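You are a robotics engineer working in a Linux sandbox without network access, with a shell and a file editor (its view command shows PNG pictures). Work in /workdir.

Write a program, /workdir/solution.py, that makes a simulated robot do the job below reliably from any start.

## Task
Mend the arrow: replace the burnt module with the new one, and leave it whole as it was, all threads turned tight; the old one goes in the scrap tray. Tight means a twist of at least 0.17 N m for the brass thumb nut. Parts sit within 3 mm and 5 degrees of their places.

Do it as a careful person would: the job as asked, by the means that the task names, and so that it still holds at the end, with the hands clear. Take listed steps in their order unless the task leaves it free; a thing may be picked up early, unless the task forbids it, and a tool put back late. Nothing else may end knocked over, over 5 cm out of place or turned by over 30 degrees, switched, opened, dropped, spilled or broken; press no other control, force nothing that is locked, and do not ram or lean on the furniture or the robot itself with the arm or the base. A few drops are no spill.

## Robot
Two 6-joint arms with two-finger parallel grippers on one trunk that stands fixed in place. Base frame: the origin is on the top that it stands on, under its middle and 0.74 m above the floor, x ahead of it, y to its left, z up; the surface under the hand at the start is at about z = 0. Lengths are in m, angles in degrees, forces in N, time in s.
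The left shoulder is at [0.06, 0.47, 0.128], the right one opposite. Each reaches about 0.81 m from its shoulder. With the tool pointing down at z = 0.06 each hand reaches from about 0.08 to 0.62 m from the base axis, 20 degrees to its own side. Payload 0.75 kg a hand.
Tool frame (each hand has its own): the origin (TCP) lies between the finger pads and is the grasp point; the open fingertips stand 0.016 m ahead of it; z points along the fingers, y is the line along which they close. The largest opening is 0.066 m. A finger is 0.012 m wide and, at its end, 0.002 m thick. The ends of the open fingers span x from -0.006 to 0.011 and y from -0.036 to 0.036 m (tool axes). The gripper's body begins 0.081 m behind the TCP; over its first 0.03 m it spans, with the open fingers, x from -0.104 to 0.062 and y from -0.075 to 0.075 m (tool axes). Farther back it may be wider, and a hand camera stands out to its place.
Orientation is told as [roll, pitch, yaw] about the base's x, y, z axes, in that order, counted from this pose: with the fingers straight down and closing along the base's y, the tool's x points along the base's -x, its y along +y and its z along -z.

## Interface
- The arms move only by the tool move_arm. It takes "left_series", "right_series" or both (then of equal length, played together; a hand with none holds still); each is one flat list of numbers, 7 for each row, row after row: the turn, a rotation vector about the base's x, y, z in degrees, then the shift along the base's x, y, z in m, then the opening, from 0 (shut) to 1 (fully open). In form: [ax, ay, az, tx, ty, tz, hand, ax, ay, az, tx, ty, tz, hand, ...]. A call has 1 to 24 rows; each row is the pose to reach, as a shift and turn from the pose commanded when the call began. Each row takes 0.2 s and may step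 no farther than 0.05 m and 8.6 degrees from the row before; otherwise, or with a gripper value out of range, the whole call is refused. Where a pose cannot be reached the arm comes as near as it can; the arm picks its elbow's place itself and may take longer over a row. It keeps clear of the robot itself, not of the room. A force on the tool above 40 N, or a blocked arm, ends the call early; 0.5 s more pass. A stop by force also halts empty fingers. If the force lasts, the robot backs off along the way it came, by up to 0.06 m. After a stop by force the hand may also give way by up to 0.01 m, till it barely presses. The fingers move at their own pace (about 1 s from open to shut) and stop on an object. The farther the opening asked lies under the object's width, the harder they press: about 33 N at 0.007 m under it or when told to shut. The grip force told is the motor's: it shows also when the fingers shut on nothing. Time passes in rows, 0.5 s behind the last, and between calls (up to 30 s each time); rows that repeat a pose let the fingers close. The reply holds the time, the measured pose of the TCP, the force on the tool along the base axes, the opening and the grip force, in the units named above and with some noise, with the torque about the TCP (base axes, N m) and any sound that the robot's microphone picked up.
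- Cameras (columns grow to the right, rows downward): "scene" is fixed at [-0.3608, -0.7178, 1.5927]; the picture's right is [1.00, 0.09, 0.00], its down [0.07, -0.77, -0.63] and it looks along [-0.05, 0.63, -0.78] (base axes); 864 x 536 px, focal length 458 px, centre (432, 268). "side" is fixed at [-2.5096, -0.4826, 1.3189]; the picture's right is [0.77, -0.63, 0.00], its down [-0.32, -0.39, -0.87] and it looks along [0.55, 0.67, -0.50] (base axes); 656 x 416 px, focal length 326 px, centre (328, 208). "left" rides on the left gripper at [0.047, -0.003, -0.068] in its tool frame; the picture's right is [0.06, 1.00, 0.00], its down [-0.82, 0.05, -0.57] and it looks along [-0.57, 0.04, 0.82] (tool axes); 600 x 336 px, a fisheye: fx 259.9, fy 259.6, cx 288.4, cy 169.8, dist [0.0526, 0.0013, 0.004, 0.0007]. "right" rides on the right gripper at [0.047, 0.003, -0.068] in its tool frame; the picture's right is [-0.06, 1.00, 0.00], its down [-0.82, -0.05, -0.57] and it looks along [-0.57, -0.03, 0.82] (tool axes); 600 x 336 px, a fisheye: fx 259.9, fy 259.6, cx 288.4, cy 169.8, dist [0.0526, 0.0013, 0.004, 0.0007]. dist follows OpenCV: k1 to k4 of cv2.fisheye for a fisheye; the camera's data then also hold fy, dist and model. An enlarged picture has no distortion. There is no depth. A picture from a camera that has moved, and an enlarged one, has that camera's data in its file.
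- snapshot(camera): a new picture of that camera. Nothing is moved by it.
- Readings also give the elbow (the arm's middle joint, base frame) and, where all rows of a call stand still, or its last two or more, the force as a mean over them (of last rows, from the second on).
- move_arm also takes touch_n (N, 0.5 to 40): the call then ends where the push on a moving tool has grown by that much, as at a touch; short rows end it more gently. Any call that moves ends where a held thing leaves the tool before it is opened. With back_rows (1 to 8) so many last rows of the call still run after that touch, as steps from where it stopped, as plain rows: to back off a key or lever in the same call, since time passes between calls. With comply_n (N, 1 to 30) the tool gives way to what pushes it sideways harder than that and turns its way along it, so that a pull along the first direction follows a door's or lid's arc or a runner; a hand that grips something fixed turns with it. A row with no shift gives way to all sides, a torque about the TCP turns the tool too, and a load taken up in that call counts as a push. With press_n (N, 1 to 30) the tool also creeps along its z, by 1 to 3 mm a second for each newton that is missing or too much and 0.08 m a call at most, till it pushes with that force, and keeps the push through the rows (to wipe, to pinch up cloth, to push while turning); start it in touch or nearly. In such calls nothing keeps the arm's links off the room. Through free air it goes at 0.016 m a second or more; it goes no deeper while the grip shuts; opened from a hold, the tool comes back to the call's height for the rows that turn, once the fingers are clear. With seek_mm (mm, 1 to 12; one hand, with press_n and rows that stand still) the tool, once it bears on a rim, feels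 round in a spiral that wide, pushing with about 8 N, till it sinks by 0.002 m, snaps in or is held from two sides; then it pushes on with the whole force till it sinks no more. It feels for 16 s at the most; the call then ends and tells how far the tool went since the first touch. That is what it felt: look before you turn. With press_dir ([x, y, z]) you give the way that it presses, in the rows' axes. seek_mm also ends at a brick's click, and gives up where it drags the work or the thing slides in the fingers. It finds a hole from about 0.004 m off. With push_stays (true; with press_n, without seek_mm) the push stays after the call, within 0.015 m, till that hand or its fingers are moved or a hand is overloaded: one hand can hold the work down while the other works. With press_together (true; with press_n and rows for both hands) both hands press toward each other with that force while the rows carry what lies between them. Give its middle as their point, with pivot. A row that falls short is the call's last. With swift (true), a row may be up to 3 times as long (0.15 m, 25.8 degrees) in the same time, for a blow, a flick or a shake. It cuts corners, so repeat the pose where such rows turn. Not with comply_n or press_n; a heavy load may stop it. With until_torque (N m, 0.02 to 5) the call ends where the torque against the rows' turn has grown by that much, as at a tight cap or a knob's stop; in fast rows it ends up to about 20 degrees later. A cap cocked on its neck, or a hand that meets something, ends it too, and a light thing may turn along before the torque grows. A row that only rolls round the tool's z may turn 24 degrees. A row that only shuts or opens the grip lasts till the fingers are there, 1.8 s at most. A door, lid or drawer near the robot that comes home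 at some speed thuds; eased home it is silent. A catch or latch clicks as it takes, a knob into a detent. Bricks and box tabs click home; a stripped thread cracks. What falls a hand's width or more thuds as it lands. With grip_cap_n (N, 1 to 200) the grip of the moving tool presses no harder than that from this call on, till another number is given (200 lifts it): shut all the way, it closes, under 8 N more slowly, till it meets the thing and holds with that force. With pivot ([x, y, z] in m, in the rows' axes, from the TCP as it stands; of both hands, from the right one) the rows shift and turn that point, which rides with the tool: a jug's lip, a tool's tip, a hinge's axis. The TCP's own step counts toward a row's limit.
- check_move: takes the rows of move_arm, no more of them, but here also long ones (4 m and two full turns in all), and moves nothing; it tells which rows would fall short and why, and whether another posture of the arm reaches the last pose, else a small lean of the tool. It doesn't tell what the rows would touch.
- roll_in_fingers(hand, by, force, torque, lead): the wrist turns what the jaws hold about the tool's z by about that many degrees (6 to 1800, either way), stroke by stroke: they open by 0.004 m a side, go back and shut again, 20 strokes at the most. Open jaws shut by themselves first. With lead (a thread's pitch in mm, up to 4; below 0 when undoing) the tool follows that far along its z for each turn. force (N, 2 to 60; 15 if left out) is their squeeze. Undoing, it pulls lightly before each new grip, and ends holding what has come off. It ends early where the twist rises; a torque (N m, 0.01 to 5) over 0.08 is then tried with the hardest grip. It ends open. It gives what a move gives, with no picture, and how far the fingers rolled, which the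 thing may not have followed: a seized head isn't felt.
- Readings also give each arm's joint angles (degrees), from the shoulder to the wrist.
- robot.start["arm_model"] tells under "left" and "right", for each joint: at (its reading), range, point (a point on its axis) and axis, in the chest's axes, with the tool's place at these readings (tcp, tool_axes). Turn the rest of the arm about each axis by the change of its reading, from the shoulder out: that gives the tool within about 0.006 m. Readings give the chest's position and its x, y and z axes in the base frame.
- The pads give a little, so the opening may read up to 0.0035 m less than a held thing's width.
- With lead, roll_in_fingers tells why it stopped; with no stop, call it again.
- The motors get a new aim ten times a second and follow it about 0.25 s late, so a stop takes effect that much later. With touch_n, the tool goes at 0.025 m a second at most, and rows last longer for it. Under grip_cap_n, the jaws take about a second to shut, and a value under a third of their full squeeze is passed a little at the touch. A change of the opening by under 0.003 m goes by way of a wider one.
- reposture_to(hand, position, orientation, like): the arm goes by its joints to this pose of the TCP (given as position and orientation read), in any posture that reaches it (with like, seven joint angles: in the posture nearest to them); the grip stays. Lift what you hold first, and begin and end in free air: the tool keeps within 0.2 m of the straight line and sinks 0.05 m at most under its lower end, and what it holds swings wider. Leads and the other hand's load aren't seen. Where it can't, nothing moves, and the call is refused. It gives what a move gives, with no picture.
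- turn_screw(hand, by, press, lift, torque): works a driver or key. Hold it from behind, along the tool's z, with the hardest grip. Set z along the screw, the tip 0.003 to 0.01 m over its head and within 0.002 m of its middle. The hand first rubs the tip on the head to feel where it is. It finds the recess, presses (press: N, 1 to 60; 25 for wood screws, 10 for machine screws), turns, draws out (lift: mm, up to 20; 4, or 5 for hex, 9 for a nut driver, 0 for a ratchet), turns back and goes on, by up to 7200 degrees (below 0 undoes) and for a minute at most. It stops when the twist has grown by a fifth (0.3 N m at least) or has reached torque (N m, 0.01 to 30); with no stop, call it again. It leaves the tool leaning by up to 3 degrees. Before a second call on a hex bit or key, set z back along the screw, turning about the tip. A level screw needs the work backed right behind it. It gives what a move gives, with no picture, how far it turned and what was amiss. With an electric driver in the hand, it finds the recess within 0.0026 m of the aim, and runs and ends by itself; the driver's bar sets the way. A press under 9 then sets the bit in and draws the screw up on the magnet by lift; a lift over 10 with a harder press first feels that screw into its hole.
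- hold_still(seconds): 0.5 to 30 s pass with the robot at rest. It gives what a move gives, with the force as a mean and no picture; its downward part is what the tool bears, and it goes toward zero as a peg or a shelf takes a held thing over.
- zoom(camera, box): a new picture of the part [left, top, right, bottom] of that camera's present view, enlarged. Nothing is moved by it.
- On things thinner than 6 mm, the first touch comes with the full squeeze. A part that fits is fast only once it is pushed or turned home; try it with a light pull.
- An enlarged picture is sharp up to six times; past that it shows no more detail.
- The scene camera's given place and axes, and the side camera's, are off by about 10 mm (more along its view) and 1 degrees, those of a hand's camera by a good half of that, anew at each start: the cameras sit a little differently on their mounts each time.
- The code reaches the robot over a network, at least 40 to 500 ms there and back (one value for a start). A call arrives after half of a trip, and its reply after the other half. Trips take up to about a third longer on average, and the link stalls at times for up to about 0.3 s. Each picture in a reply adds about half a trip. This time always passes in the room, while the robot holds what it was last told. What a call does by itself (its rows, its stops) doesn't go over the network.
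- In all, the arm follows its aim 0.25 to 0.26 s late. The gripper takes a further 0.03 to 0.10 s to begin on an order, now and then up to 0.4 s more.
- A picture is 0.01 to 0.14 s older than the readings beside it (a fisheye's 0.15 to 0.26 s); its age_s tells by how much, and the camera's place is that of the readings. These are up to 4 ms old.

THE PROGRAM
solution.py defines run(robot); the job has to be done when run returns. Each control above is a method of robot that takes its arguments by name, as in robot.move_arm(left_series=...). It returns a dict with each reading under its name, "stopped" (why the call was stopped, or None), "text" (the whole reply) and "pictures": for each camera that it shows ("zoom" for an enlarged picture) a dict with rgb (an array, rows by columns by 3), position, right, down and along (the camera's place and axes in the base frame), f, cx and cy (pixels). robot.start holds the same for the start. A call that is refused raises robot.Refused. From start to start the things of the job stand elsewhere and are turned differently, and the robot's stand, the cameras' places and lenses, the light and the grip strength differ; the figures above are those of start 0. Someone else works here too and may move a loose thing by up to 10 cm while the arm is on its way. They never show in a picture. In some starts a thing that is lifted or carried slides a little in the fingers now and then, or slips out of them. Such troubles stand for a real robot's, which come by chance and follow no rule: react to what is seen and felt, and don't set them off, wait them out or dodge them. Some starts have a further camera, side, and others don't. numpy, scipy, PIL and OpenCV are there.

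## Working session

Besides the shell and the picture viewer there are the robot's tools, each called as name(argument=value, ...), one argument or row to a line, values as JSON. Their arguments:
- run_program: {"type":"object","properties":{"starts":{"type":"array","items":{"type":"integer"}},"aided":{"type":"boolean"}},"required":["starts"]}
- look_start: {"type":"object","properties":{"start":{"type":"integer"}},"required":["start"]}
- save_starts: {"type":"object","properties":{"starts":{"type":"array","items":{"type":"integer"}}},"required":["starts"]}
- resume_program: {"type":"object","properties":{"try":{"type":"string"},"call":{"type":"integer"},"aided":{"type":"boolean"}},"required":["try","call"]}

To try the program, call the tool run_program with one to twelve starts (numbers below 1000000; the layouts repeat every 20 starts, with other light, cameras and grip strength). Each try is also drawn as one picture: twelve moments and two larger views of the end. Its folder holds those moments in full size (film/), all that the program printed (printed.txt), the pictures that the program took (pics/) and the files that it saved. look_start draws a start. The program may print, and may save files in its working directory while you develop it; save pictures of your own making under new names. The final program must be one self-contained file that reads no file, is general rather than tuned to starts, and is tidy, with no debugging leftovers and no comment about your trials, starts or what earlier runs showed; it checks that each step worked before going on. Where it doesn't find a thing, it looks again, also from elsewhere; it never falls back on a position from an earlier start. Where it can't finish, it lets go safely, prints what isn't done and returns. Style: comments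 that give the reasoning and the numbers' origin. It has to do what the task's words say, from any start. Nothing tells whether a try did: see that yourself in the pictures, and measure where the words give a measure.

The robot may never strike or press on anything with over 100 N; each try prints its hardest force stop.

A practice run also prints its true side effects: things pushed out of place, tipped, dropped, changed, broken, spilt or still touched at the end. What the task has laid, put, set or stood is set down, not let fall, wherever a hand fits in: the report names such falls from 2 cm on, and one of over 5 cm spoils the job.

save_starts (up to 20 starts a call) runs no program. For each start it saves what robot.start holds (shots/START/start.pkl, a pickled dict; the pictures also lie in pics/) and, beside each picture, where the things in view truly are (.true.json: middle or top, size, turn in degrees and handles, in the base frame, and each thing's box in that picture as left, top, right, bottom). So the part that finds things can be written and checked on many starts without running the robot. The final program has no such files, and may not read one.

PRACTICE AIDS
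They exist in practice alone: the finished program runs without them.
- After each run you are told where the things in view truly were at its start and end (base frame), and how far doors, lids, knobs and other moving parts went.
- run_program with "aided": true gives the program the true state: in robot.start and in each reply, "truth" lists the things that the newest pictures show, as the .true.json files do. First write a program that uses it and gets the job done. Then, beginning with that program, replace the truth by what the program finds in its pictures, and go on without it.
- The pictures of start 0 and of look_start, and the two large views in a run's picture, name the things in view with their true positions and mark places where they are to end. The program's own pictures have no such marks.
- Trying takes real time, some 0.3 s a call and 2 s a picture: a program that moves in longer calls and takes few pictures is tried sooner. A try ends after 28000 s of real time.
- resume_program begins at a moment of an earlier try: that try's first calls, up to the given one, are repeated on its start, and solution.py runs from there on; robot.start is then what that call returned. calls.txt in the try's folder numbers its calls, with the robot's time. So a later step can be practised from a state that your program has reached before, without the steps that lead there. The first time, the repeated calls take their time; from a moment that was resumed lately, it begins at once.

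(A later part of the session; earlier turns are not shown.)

```bash
cd /workdir/dev; wc -l *.py | tail -3; cat f_steps.py
```

```text
    26 x8.py
    28 x9.py
  6954 total


# ---------------------------------------------------------------- the job

LEANS = (0, 15, -15, 30, -30, 40, -40)      # of a grasp, about the line along which the fingers close
TURN = 2 * np.pi
TIGHT = 0.17                                # N m, as the task gives it
SURELY_TIGHT = TIGHT + 0.1                  # a torque reading scatters by about 0.035 N m
BEARING = 0.15                              # a twist that a nut which runs freely does not reach


class Job(Bench):
    """The handling of the parts, and the steps of the job. The left hand does all the work on the sign."""

    # ------------------------------------------------------------ handling

    def free_places(self, thing, near, arm):
        """Points on the bare bench with room for a thing and the fingers round it. The first are
        near a given point, within an arm's easy reach, and not where the right hand holds the sign."""
        gaps = cv2.distanceTransform(self.bare.astype(np.uint8), cv2.DIST_L2, 5)[::10, ::10].ravel() * CELL
        points = np.pad(MAP[::10, ::10].reshape(-1, 2), ((0, 0), (0, 1)))
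        leaflet, mast = np.interp(points[:, 1], MAP_Y, self.back) - points[:, 0], np.hypot(*points.T[:2]) - 0.1
        clear = np.min([gaps, distance(points, self.boxes(thing)), leaflet, mast], axis=0)
        needed = max(norm(thing.size[:2]) / 2 + 15 * MM, 45 * MM)       # the open fingers stand out by 36 mm
        reach = np.linalg.norm(points - arm.shoulder * [1, 1, 0], axis=1)
        # From 0.24 to 0.52 m off its shoulder, a hand can point down and still turn and lean freely.
        cost = np.linalg.norm(points - near * [1, 1, 0], axis=1) + 3 * np.maximum(abs(reach - 0.38) - 0.14, 0)
        cost += 8 * np.maximum(needed - clear, 0)
        if self.burnt.seat is not None:
            cost += 2 * np.maximum(0.12 - np.linalg.norm(points - apply(self.board.pose, [0.19, 0, 0]), axis=1), 0)
        chosen = []
        for i in np.argsort(cost):
            if len(chosen) < 10 and clear[i] > needed - 12 * MM and all(norm(points[i] - p) > 0.035 for p in chosen):
                chosen.append(points[i])
        return chosen

    def parking(self, thing, near, arm, turn=np.eye(4)):
        """Poses for a thing on the bare bench, tipped by `turn` from the way it lies now."""
        lying = turn @ frame(self.laid_flat(thing, thing.pose)[:3, :3])
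        points = box_points(lying, thing.size)
        lying = shift(*-points.mean(0)[:2], -points[:, 2].min()) @ lying
        return [shift(*point) @ spin(z=yaw * DEG) @ lying for point in self.free_places(thing, near, arm)
                for yaw in (0, 45, -45, 90, -90, 135, -135, 180)]

    def access(self, arm, pose, opening, boxes):
        """The comfort of a grasp for an arm that has to come to it from above."""
        return -1.0 if arm.posture(shift(z=50 * MM) @ pose) is None else self.comfort(arm, pose, opening, boxes)

    def best_place(self, arm, grasp, width, places, boxes, limit=1.0):
        """The score and the place at which an arm is most at ease with that grasp; early ones are preferred."""
        best, choice = 0.0, None
        for rank, place in enumerate(places):
            cost = rank * 0.1 * MM
            if min(limit, AMPLE) - cost <= best:
                break
            if (score := min(limit, self.access(arm, place @ grasp, width + SPREAD, boxes)) - cost) > best:
                best, choice = score, place
        return best, choice

    def plan(self, thing, places, arms, leans, cramped=False):
        """The arm, grasp, width and opening that serve best to take a thing to one of these places, or None.
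        In a cramped spot the fingers open by just 4 mm a side, and an awkward grasp is not held against it."""
        boxes, best, choice = self.boxes(thing), 3 * MM, None
        for arm, (grasp, width, cost) in product(arms, thing.grasps(leans)):
            opening, cost = (width + 8 * MM, cost / 5) if cramped else (width + SPREAD, cost)
            if AMPLE - cost > best and (limit := self.access(arm, thing.pose @ grasp, opening, boxes)) - cost > best:
                score = self.best_place(arm, grasp, width, places, boxes, limit)[0] - cost
                if score > best:
                    best, choice = score, (arm, grasp, width, opening)
        return choice

    def approach(self, arm, thing, grasp, opening):
        """Bring the open fingers round a thing, looking again at each stage: someone may move it."""
        planned, top = thing.pose, thing.top
        over = ((box_points(np.eye(4), thing.size) - (grasp @ TIPS)[:3, 3]) @ top).max() + 12 * MM
        self.travel(arm, planned @ shift(*top * (over + 8 * MM)) @ grasp, opening)
        for height in (over, 0.0, 0.0):
            if not self.see(arm.look(), thing) or apart(thing.pose, planned) > 20 * MM:
                raise Moved(f'the {thing.name} was moved')
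            goal = thing.pose @ shift(*top * height) @ grasp
            if abs(goal[2, 3] - arm.pose[2, 3]) > 4 * MM:
                arm.move(goal, 3 * MM)
            arm.settle(goal, *((2 * MM, 3 * MM) if height else (0.8 * MM, 1.5 * MM)))

    def grip(self, arm, thing, width):
        """Shut the fingers, and check by their opening that they have the thing."""
        before = arm.opening
        arm.set_grip(0, thing.squeeze)
        if not -4 * MM < (found := arm.opening) - width < 2 * MM:       # the pads give by up to 3.5 mm
            arm.set_grip(before)
            thing.seat = None       # so that it is looked for by its own looks
            raise Trouble(f'the fingers shut to {found / MM:.0f} mm on the {thing.name}')
        aside = apply(inverse(arm.pose), thing.middle)[1]       # shutting has brought it midway between the pads
        arm.load, arm.held, arm.width = thing, shift(y=-aside) @ inverse(arm.pose) @ thing.pose, width

    def pick(self, thing, arm, grasp, width, opening):
        """Grip a loose thing, lift it, and measure how it hangs in the fingers."""
        self.withdraw(arm.other)
        self.approach(arm, thing, grasp, opening)
        self.grip(arm, thing, width)
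        on_sign, thing.seat = thing is self.hood and thing.pose[2, 3] > 6 * MM, None
        arm.rise(47 * MM if on_sign else 20 * MM, 3 * MM)       # the hood has to clear the stud
        self.see_load(arm.look())
        return arm

    def put_down(self, arm, places):
        """Set the load down at one of these places, and rise clear of it."""
        thing = arm.load
        place = self.best_place(arm, inverse(arm.held), arm.width, places, self.boxes(thing))[1]
        if place is None:
            raise Trouble(f'the {arm.side} hand reaches no place for the {thing.name}')
        self.travel(arm, shift(z=30 * MM) @ place @ inverse(arm.held))
        self.lower_onto(arm, place)

    def lower_onto(self, arm, place):
        """Lower the load until it bears, let go and rise. Tells if it is then seen to lie there."""
        thing = arm.load
        self.see_load(arm.look())
        goal = place @ inverse(arm.held)
        arm.move(shift(z=6 * MM) @ goal)
        arm.set_down(arm.pose[2, 3] - goal[2, 3])
        arm.let_go()
        thing.pose = self.laid_flat(thing, thing.pose)
        arm.rise(max(thing.size) if not thing.upright else 35 * MM)
        return self.see(arm.look(), thing)

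    def ways(self, thing, places, arms, leans):
        """Ways to get a thing nearer to its places, the best first: (places, arms, leans, if it is then there).
        If it lies the wrong way up, or out of those arms' reach, either hand sets it down in a better way."""
        near = self.tray.middle if thing is self.burnt else thing.middle
        if thing.upright or thing is self.burnt:
            yield places(), arms, leans, True
        else:       # tipped by 72 degrees, about as far as the hand has room to lean, it falls onto the next face
            axes = self.laid_flat(thing, thing.pose)[:3, :3].T
            for axis in (axes[1], -axes[1]) if axes[2, 2] < -0.5 else (np.cross(axes[2], [0, 0, 1]),):
                yield self.parking(thing, near, arms[0], spin(*72 * DEG * axis)), self.arms, LEANS, False
        yield self.parking(thing, near, arms[0]), self.arms, LEANS, False

    def take(self, thing, places, arms, leans):
        """Get a thing, from wherever it is, into a hand that can put it at one of the places."""
        for _ in range(7):      # enough to tip a thing over twice and to pass it from hand to hand
            if thing.seat is None or not self.see(self.left.look(), thing):
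                self.find(thing)
            on_board = apply(inverse(self.board.pose), thing.middle)
            if thing is self.nut and norm(on_board[:2] - Board.NUT[:2, 3]) < 4 * MM:
                return self.unscrew()
            if isinstance(thing, Module) and norm(on_board - apply(Board.SOCKET, [0, 0, Module.size[2] / 2])) < 4 * MM:
                return self.pull_out(thing)
            for cramped, (goals, hands, angles, there) in product((False, True), self.ways(thing, places, arms, leans)):
                if choice := self.plan(thing, goals, hands, angles, cramped):
                    break
            else:
                break
            arm = self.pick(thing, *choice)
            if there:
                return arm
            self.put_down(arm, goals)
        raise Trouble(f'the {thing.name} cannot be gripped where it lies')

    def bring(self, thing, places, put, arms, leans=LEANS, repair=None):
        """Take a thing and have `put` set it in its place and check it there. After a slip, a thing that was moved
        or a check that failed, `repair` sees to what else may have suffered, and the thing is taken again."""
        def action(attempt):
            if attempt and repair:
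                repair()
            holder = next((arm for arm in self.arms if arm.load is thing), None)
            if holder and (holder not in arms or attempt % 2 == 0):     # a fresh grasp may do better
                self.put_down(holder, self.parking(thing, thing.middle, arms[0]))
                holder = None
            return put(holder or self.take(thing, places, arms, leans))

        return self.persist(action, 10)

    def park(self, thing):
        """Take a part off the sign and lay it on the bench near by."""
        def places():
            return self.parking(thing, apply(self.board.pose, Board.HOOD[:3, 3]), self.left)

        self.bring(thing, places, lambda arm: self.put_down(arm, places()), self.arms)

    def over_seat(self, arm, seat):
        """How far the load is from its seat, along and about the board's axes, or None if they do not show.
        Both are measured in the same picture, so the arm's errors drop out."""
        view = arm.look()
        if self.see_load(view) and self.see(view, self.board):
            return gap(inverse(self.board.pose) @ arm.pose @ arm.held, seat)
        return None

    def align(self, arm, seat, height, within):
        """Hold the load that high over its seat. Returns the height at which it came to rest."""
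        for _ in range(6):
            over = self.over_seat(arm, seat)
            if over is None:
                arm.rise(20 * MM)
                self.find(self.board, [arm])
                raise Moved(f'the {arm.load.name} and its seat do not show as they did')
            miss = over - [0, 0, height, 0, 0, 0]
            if norm(miss[:2]) < within and abs(miss[2]) < 2.6 * MM and norm(miss[3:]) < 1.6 * DEG:
                break
            goal = self.board.pose @ shift(z=height) @ seat @ inverse(arm.held)
            if norm(miss[:3]) > 5 * MM:
                arm.move(goal, 3 * MM)
            arm.settle(goal, 0.75 * within, 2 * MM, arm.held)
        return over[2]

    def lower_into(self, arm, seat, clear, first_touch):
        """Bring the load over its seat, `clear` above it, and down; it may touch from `first_touch` on."""
        self.travel(arm, self.board.pose @ shift(z=clear) @ seat @ inverse(arm.held))
        self.align(arm, seat, clear, 2 * MM)
        arm.set_down(self.align(arm, seat, first_touch + 4 * MM, 0.8 * MM))

    def off_seat(self, view, thing, seat, freedom):
        """How far a part is from its seat, along and about the board's axes; None if it does not show there."""
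        if not self.see(view, self.board):
            return None
        view.doubt = np.zeros(6)
        fit = self.fit(view, thing, self.board.pose @ seat, self.board.pose @ seat, freedom)
        return gap(inverse(self.board.pose) @ fit.pose, seat) if fit.likely else None

    def seated(self, view, thing, seat):
        """If a part shows on its seat. The task allows 3 mm and 5 degrees; on a guide rib a corner stands 3 mm high."""
        off = self.off_seat(view, thing, seat, amounts(1, 1, 2, 2, 2, 2))
        return (off is not None and norm(off[:2]) < 2.5 * MM and abs(off[5]) < 4 * DEG
                and off[2] + abs(off[3:5]) @ thing.size[1::-1] / 2 < 2 * MM)

    def leave_seated(self, arm, seat):
        """Let go of the load, rise, and see that it sits on its seat."""
        thing = arm.load
        arm.let_go()
        arm.rise(32 * MM, 4 * MM)
        if not self.seated(arm.look(), thing, seat):
            raise Trouble(f'the {thing.name} does not sit on its seat')
        thing.seat, thing.pose = seat, self.board.pose @ seat

    def hood_sits(self):
        """If the hood is still between its ribs. Glare can spoil a picture, so it gets three looks. They are taken
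        from so high up that the board is measured without the hood."""
        self.find(self.board, [self.left])
        for turn in (0, 120, 240):
            yaws = yaw_of(self.left.pose @ DOWN) + (turn + np.array([0, 30, -30, 60, -60, 180])) * DEG
            view = self.look_from_above((self.board.pose @ Board.HOOD)[:3, 3], 0.12, [self.left], yaws)
            if view and self.seated(view, self.hood, Board.HOOD):
                return True
        return False

    # ------------------------------------------------------------ the nut

    def nut_grasp(self, angle):
        """The left hand's grasp of the nut on the stud, in the board's frame, with the last joint at that angle."""
        arm, grasp = self.left, Board.NUT @ shift(z=5 * MM) @ DOWN @ inverse(TIPS)     # the tips clear the hood by 5 mm
        for yaw in (0, np.pi):
            if (q := arm.posture(self.board.pose @ grasp @ spin(z=yaw))) is not None:
                turned = arm.pose_at(q + ROLL * (angle - q[5]))
                return inverse(self.board.pose) @ turned
        raise Trouble('the left hand does not reach the stud')

    def stroke(self):
        """The longest turn of the last joint that has room over the stud: (start, end) for undoing."""
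        angles, boxes = np.arange(-145, 146, 10) * DEG, self.boxes(self.nut)
        poses = [self.board.pose @ self.nut_grasp(angle) for angle in angles]
        free = [self.room(pose, 45 * MM, boxes, gain=6) > 12 * MM for pose in poses]
< truncated lines 266-280 >
...MM - clear, 2 * MM)        # fingertips that brush the hood would drag the sign along
        arm.roll(angle - arm.q[5])
        arm.ease()
        off = self.off_seat(arm.look(), nut, nut.seat, amounts(0.5, 0.5, 1.5, 0.5, 0.5, 0.1))
        if off is None:
            nut.seat = None
            raise Moved('the thumb nut does not show on the stud')
        nut.seat = shift(z=off[2]) @ nut.seat
        self.record(self.board, self.board.pose)
        height = nut.seat[2, 3] - Board.NUT[2, 3]
        arm.settle(self.board.pose @ shift(z=height) @ self.nut_grasp(arm.q[5]))
        self.grip(arm, nut, Nut.size[0])
        return height

    def unscrew(self):
        """Turn the nut off the stud, stroke by stroke, and end with it in the left hand."""
        arm, nut = self.left, self.nut
        risen = np.clip((inverse(self.board.pose @ Board.NUT) @ nut.pose)[2, 3], 0, Nut.THREAD)
        nut.seat = shift(z=risen) @ Board.NUT
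        self.find(nut, [arm])
        start, end = self.stroke()
        self.approach(arm, nut, inverse(Board.NUT) @ self.nut_grasp(start), Nut.size[0] + SPREAD)
        for count in range(int(12 * TURN / abs(end - start))):      # twice the turns that the thread has
            height = self.regrip_nut(start)
            if height < 0.3 * MM or not count:      # pressed down, the loose sign stays put while the nut breaks free
                arm.press(5)
                arm.roll(np.sign(end - start) * 40 * DEG, 4 * DEG)
                arm.ease()
            arm.roll(end - arm.q[5])
            # A nut that has come free drops back by a pitch at each turn, so the last turns are counted.
            risen = height if height < Nut.THREAD - 1.7 * MM else max(risen, height)
            risen += Nut.PITCH * abs(end - start) / TURN
            if risen > Nut.THREAD + 0.6 * MM:
                arm.ease()
                held = arm.pose
                arm.rise(7 * MM, 2 * MM)
                over = self.over_seat(arm, Board.NUT)
                if over is not None and over[2] > Nut.THREAD + 1.5 * MM:        # the sign has stayed behind
                    nut.seat = None
                    arm.rise(8 * MM, 2 * MM)
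                    return arm
                arm.move(held, 2 * MM)
        raise Trouble('the thumb nut does not come off the stud')

    def screw_down(self, start, end):
        """Run the nut down the stud and tighten it. Returns the greatest twist."""
        arm, way, span = self.left, np.sign(end - start), abs(end - start)
        running, pulls = [arm.torque[2]], []
        for _ in range(int(12 * TURN / span) + 4):
            height = self.regrip_nut(start)
            easy = min(span, (height - 0.7 * MM) / Nut.PITCH * TURN)       # heights are good to about 0.3 mm
            if easy > 0 and not pulls:
                if arm.roll(way * easy, until_torque=BEARING):
                    if height - abs(arm.q[5] - start) / TURN * Nut.PITCH > 1.6 * MM:
                        raise Trouble('the thumb nut binds before it is down')
                    pulls.append(BEARING)
                    continue
                running.append(arm.torque[2])
            # Once the nut bears, the twist builds up within 20 degrees. Then the pads slip, and walk off
            # the nut if the stroke goes on; so it ends after 50 degrees, or when the hand starts to stray.
            twists, centred = [], arm.pose
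            while way * (end - arm.q[5]) > 10 * DEG and len(twists) < 5 and max(twists, default=0) < SURELY_TIGHT:
                if len(twists) == (0 if pulls else 1):
                    arm.press(5)
                    centred = arm.pose
                arm.roll(way * 10 * DEG, 4 * DEG)
                twist = arm.torque[2] - np.median(running)      # the joint's own friction shows in the reading
                if twists or pulls or twist > 0.1:
                    twists.append(twist)
                if len(twists) > 1 and norm(gap(arm.pose, centred)[:2]) > 2.5 * MM:
                    break
            if max(twists, default=0) > BEARING:
                pulls.append(max(twists))
            if len(pulls) > 3 or len(pulls) > 1 and max(pulls) > SURELY_TIGHT:
                return max(pulls)
        raise Trouble('the thumb nut does not come tight')

    # ------------------------------------------------------------ the steps

    def undo_nut(self):
        self.park(self.nut)

    def lift_hood(self):
        self.park(self.hood)

    def tray_places(self):
        """Poses for the burnt module in the middle of the tray, those that need least turning first."""
        lying = frame(self.laid_flat(self.burnt, self.burnt.pose)[:3, :3])
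        points = box_points(lying, Module.size)
        middle = shift(*self.tray.middle[:2] - points.mean(0)[:2], Tray.FLOOR - points[:, 2].min())
        return [middle @ shift(*points.mean(0)[:2]) @ spin(z=yaw * DEG) @ shift(*-points.mean(0)[:2]) @ lying
                for yaw in sorted(range(-180, 180, 20), key=abs)]

    def plan_pull(self, module):
        """A grasp of the module in the socket for the left hand, and a pose in which the shut right hand presses on the
        board's end beside it, both in the board's frame. The hands lean apart to make room for each other."""
        board, boxes, best, choice = self.board.pose, self.boxes(module), 4 * MM, None
        holds = []
        for y, heading, yaw in product((-0.03, -0.05, 0.0, 0.05), (-45, 0, 45), range(0, 360, 45)):
            # The tips, whose middle is 3.5 mm off the tool's axis, go between the guide rib and the board's edge.
            tips = leaning([0.112, y, Board.size[2]], heading * DEG, 35 * DEG, (heading + yaw) * DEG)
            hold = tips @ inverse(TIPS @ shift(3.5 * MM))
            ease = self.comfort(self.right, board @ shift(z=9 * MM) @ hold, 0, boxes + module.boxes())
            if ease > best:
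                holds.append((ease, hold))
        for grasp, width, _ in module.grasps((30, -30, 20, -20)):
            poses = [shift(z=height) @ module.pose @ grasp for height in (0, 30 * MM)]
            ease = min(self.comfort(self.left, pose, width + SPREAD, boxes) for pose in poses)
            if width > Module.size[0] or ease <= best:
                continue
            if module is self.burnt and self.best_place(self.left, grasp, width, self.tray_places(), boxes)[1] is None:
                ease -= 8 * MM
            for limit, hold in holds:
                if min(ease, limit) > best:
                    other = gripper_boxes(board @ hold, 0)
                    score = min(ease, limit, *(self.room(pose, width + SPREAD, other, gain=2) for pose in poses))
                    if score > best:
                        best, choice = score, (grasp, hold)
        if choice is None:
            raise Trouble('the two hands have no room beside each other on the sign')
        return choice

    def pull_out(self, module):
        """The socket holds a module harder than the sign weighs, so the right hand holds the sign down."""
        left, right = self.arms
        turned = abs(yaw_of(inverse(self.board.pose) @ module.pose)) > np.pi / 2
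        module.seat = Board.SOCKET @ spin(z=np.pi * turned)
        self.record(self.board, self.board.pose)
        grasp, hold = self.plan_pull(module)
        self.withdraw(left)
        self.travel(right, self.board.pose @ shift(z=45 * MM) @ hold, 0)
        try:
            for height in (20 * MM, 10 * MM):
                if not self.see(right.look(), self.board):
                    raise Moved('the sign was moved')
                right.move(self.board.pose @ shift(z=height) @ hold)
                right.settle(self.board.pose @ shift(z=height) @ hold, 1.5 * MM, 3 * MM)
            # A corner of the leaning tip touches first. The push is twice the pull that frees a module.
            right.set_down(right.pose[2, 3] - (self.board.pose @ hold)[2, 3] - 4 * MM)
            right.press(13)
            right.pressing = True
            self.approach(left, module, grasp, Module.size[0] + SPREAD)
            self.grip(left, module, Module.size[0])
            seated = left.pose[2, 3]
            for force in range(2, 21, 2):
                left.press(-force)
                if left.pose[2, 3] - seated > 6 * MM:       # the socket is 5 mm deep
                    break
            else:
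                raise Trouble(f'the {module.name} stays in the socket')
            module.seat = None
            left.ease()
            left.rise(seated + 22 * MM - left.pose[2, 3], 3 * MM)
            self.see_load(left.look())
        except Trouble:
            left.ease()
            raise
        finally:
            right.ease()
            right.move(shift(z=10 * MM) @ right.pose @ shift(z=-25 * MM))
            self.withdraw(right)
        return left

    def scrap_module(self):
        """Pull the burnt module and lay it in the tray; by way of the bench, if only the other hand gets there."""
        def put(arm):
            place = self.best_place(arm, inverse(arm.held), arm.width, self.tray_places(), self.boxes(self.burnt))[1]
            if place is None:
                self.put_down(arm, self.parking(self.burnt, self.tray.middle, arm.other))
                return put(self.take(self.burnt, self.tray_places, self.arms, LEANS))
            self.travel(arm, shift(z=45 * MM) @ place @ inverse(arm.held))
            planned = self.tray.pose
            if not self.see(arm.look(), self.tray):
                self.find(self.tray)
            if apart(self.tray.pose, planned) > 12 * MM:
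                raise Moved('the scrap tray was moved')
            if not self.lower_onto(arm, place):
                self.find(self.burnt)
            if not self.in_tray(self.burnt.pose):
                raise Trouble('the burnt module is not in the scrap tray')

        self.bring(self.burnt, self.tray_places, put, self.arms)

    def latched(self):
        """The socket's catch snaps as it takes a module, and pops as it lets go."""
        heard = ' '.join(self.sounds)
        return heard.rfind('snap') > heard.rfind('pop')

    def fit_module(self):
        """Press the new module into the socket, with its print the same way round as the old one's."""
        def put(arm):
            self.sounds.clear()
            self.lower_into(arm, Board.SOCKET, 20 * MM, 5 * MM)     # the socket's frame is 5 mm high
            for force in (10, 16):
                if not self.latched():
                    arm.press(force)
            if not self.latched() and (over := self.over_seat(arm, Board.SOCKET)) is not None and over[2] > 1.8 * MM:
                raise Trouble("the new module stands on the socket's rim")
            self.leave_seated(arm, Board.SOCKET)
            if not self.latched():      # it is then taken out again, with a fresh grasp
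                raise Trouble('the new module has not snapped home')

        self.bring(self.new, lambda: [self.board.pose @ Board.SOCKET], put, [self.left])

    def fit_hood(self):
        """Lower the hood over the stud, and between its guide ribs."""
        def put(arm):
            # The stud stands 35 mm over the board, and 7 mm of it go through the hood's hole.
            self.lower_into(arm, Board.HOOD, 47 * MM, 7 * MM)
            arm.press(6)
            if (over := self.over_seat(arm, Board.HOOD)) is not None and over[2] > 2.5 * MM:
                raise Trouble('the hood has not gone all the way down')
            self.leave_seated(arm, Board.HOOD)

        self.bring(self.hood, lambda: [self.board.pose @ Board.HOOD], put, [self.left])

    def fit_nut(self):
        """Set the nut on the stud's end, start the thread with one stroke, then run it down and tighten it."""
        free = shift(z=Nut.THREAD) @ Board.NUT

        def put(arm):
            end, start = self.stroke()
            self.lower_into(arm, free @ spin(z=yaw_of(self.nut_grasp(start) @ arm.held)), 16 * MM, 1 * MM)
            if norm(arm.held[:2, 3]) > 3 * MM or norm(arm.held[:2, 2]) > 6 * DEG:
                raise Trouble('the thumb nut has slid off the axis of the hand')
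            if arm.roll(end - arm.q[5], until_torque=BEARING):
                arm.roll(start - arm.q[5])
                raise Trouble('the thumb nut is cocked on the stud')
            over = self.over_seat(arm, free)
            if over is not None and (norm(over[:2]) > 2.5 * MM or over[2] > 0.3 * MM):
                raise Trouble("the thumb nut stands on the stud's end")
            self.nut.seat = shift(z=-abs(end - start) / TURN * Nut.PITCH) @ free
            twist = self.screw_down(start, end)
            self.leave_seated(arm, Board.NUT)
            if not self.hood_sits():
                raise Trouble('the hood is askew under the thumb nut')
            return twist

        def repair():       # a nut that catches on the stud can jolt the sign, and with it the loose hood
            if self.hood.seat is None or not self.hood_sits():
                self.hood.seat = None
                self.park(self.nut)
                self.fit_hood()

        def places():
            return [self.board.pose @ free @ spin(z=yaw * DEG) for yaw in range(0, 360, 45)]

        twist = self.bring(self.nut, places, put, [self.left], (0,), repair)
        if twist < TIGHT:
            raise Trouble(f'the fingers slip on the thumb nut at a twist of {twist:.2f} N m')

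    def clear_hands(self):
        self.persist(lambda _: [self.withdraw(arm) for arm in self.arms], 3)

    def give_up(self):
        """Set down whatever the hands hold, and take them away."""
        with suppress(Trouble):
            self.recover()
        for arm in self.arms:
            with suppress(Trouble):
                if arm.load:
                    self.put_down(arm, self.parking(arm.load, arm.load.middle, arm))
            with suppress(Trouble):
                if arm.load:        # with no free place in reach, it goes down where it is
                    lying = self.laid_flat(arm.load, arm.load.pose)
                    arm.set_down(arm.load.middle[2] - apply(lying, [0, 0, arm.load.size[2] / 2])[2])
                    arm.let_go()
                    arm.rise(40 * MM)
                self.withdraw(arm)


STEPS = [(Job.survey, 'finding the things'),
         (Job.undo_nut, 'taking off the thumb nut'),
         (Job.lift_hood, 'taking off the hood'),
         (Job.scrap_module, 'putting the burnt module in the scrap tray'),
         (Job.fit_module, 'fitting the new module'),
         (Job.fit_hood, 'putting the hood back'),
         (Job.fit_nut, 'tightening the thumb nut'),
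         (Job.clear_hands, 'clearing the hands')]


def run(robot):
    job = Job(robot)
    for done, (step, _) in enumerate(STEPS):
        try:
            step(job)
        except Trouble as trouble:
            job.give_up()
            print(f'Stopped: {trouble}. Not done:', '; '.join(words for _, words in STEPS[done:]) + '.')
            return
    print('The arrow is mended.')
```

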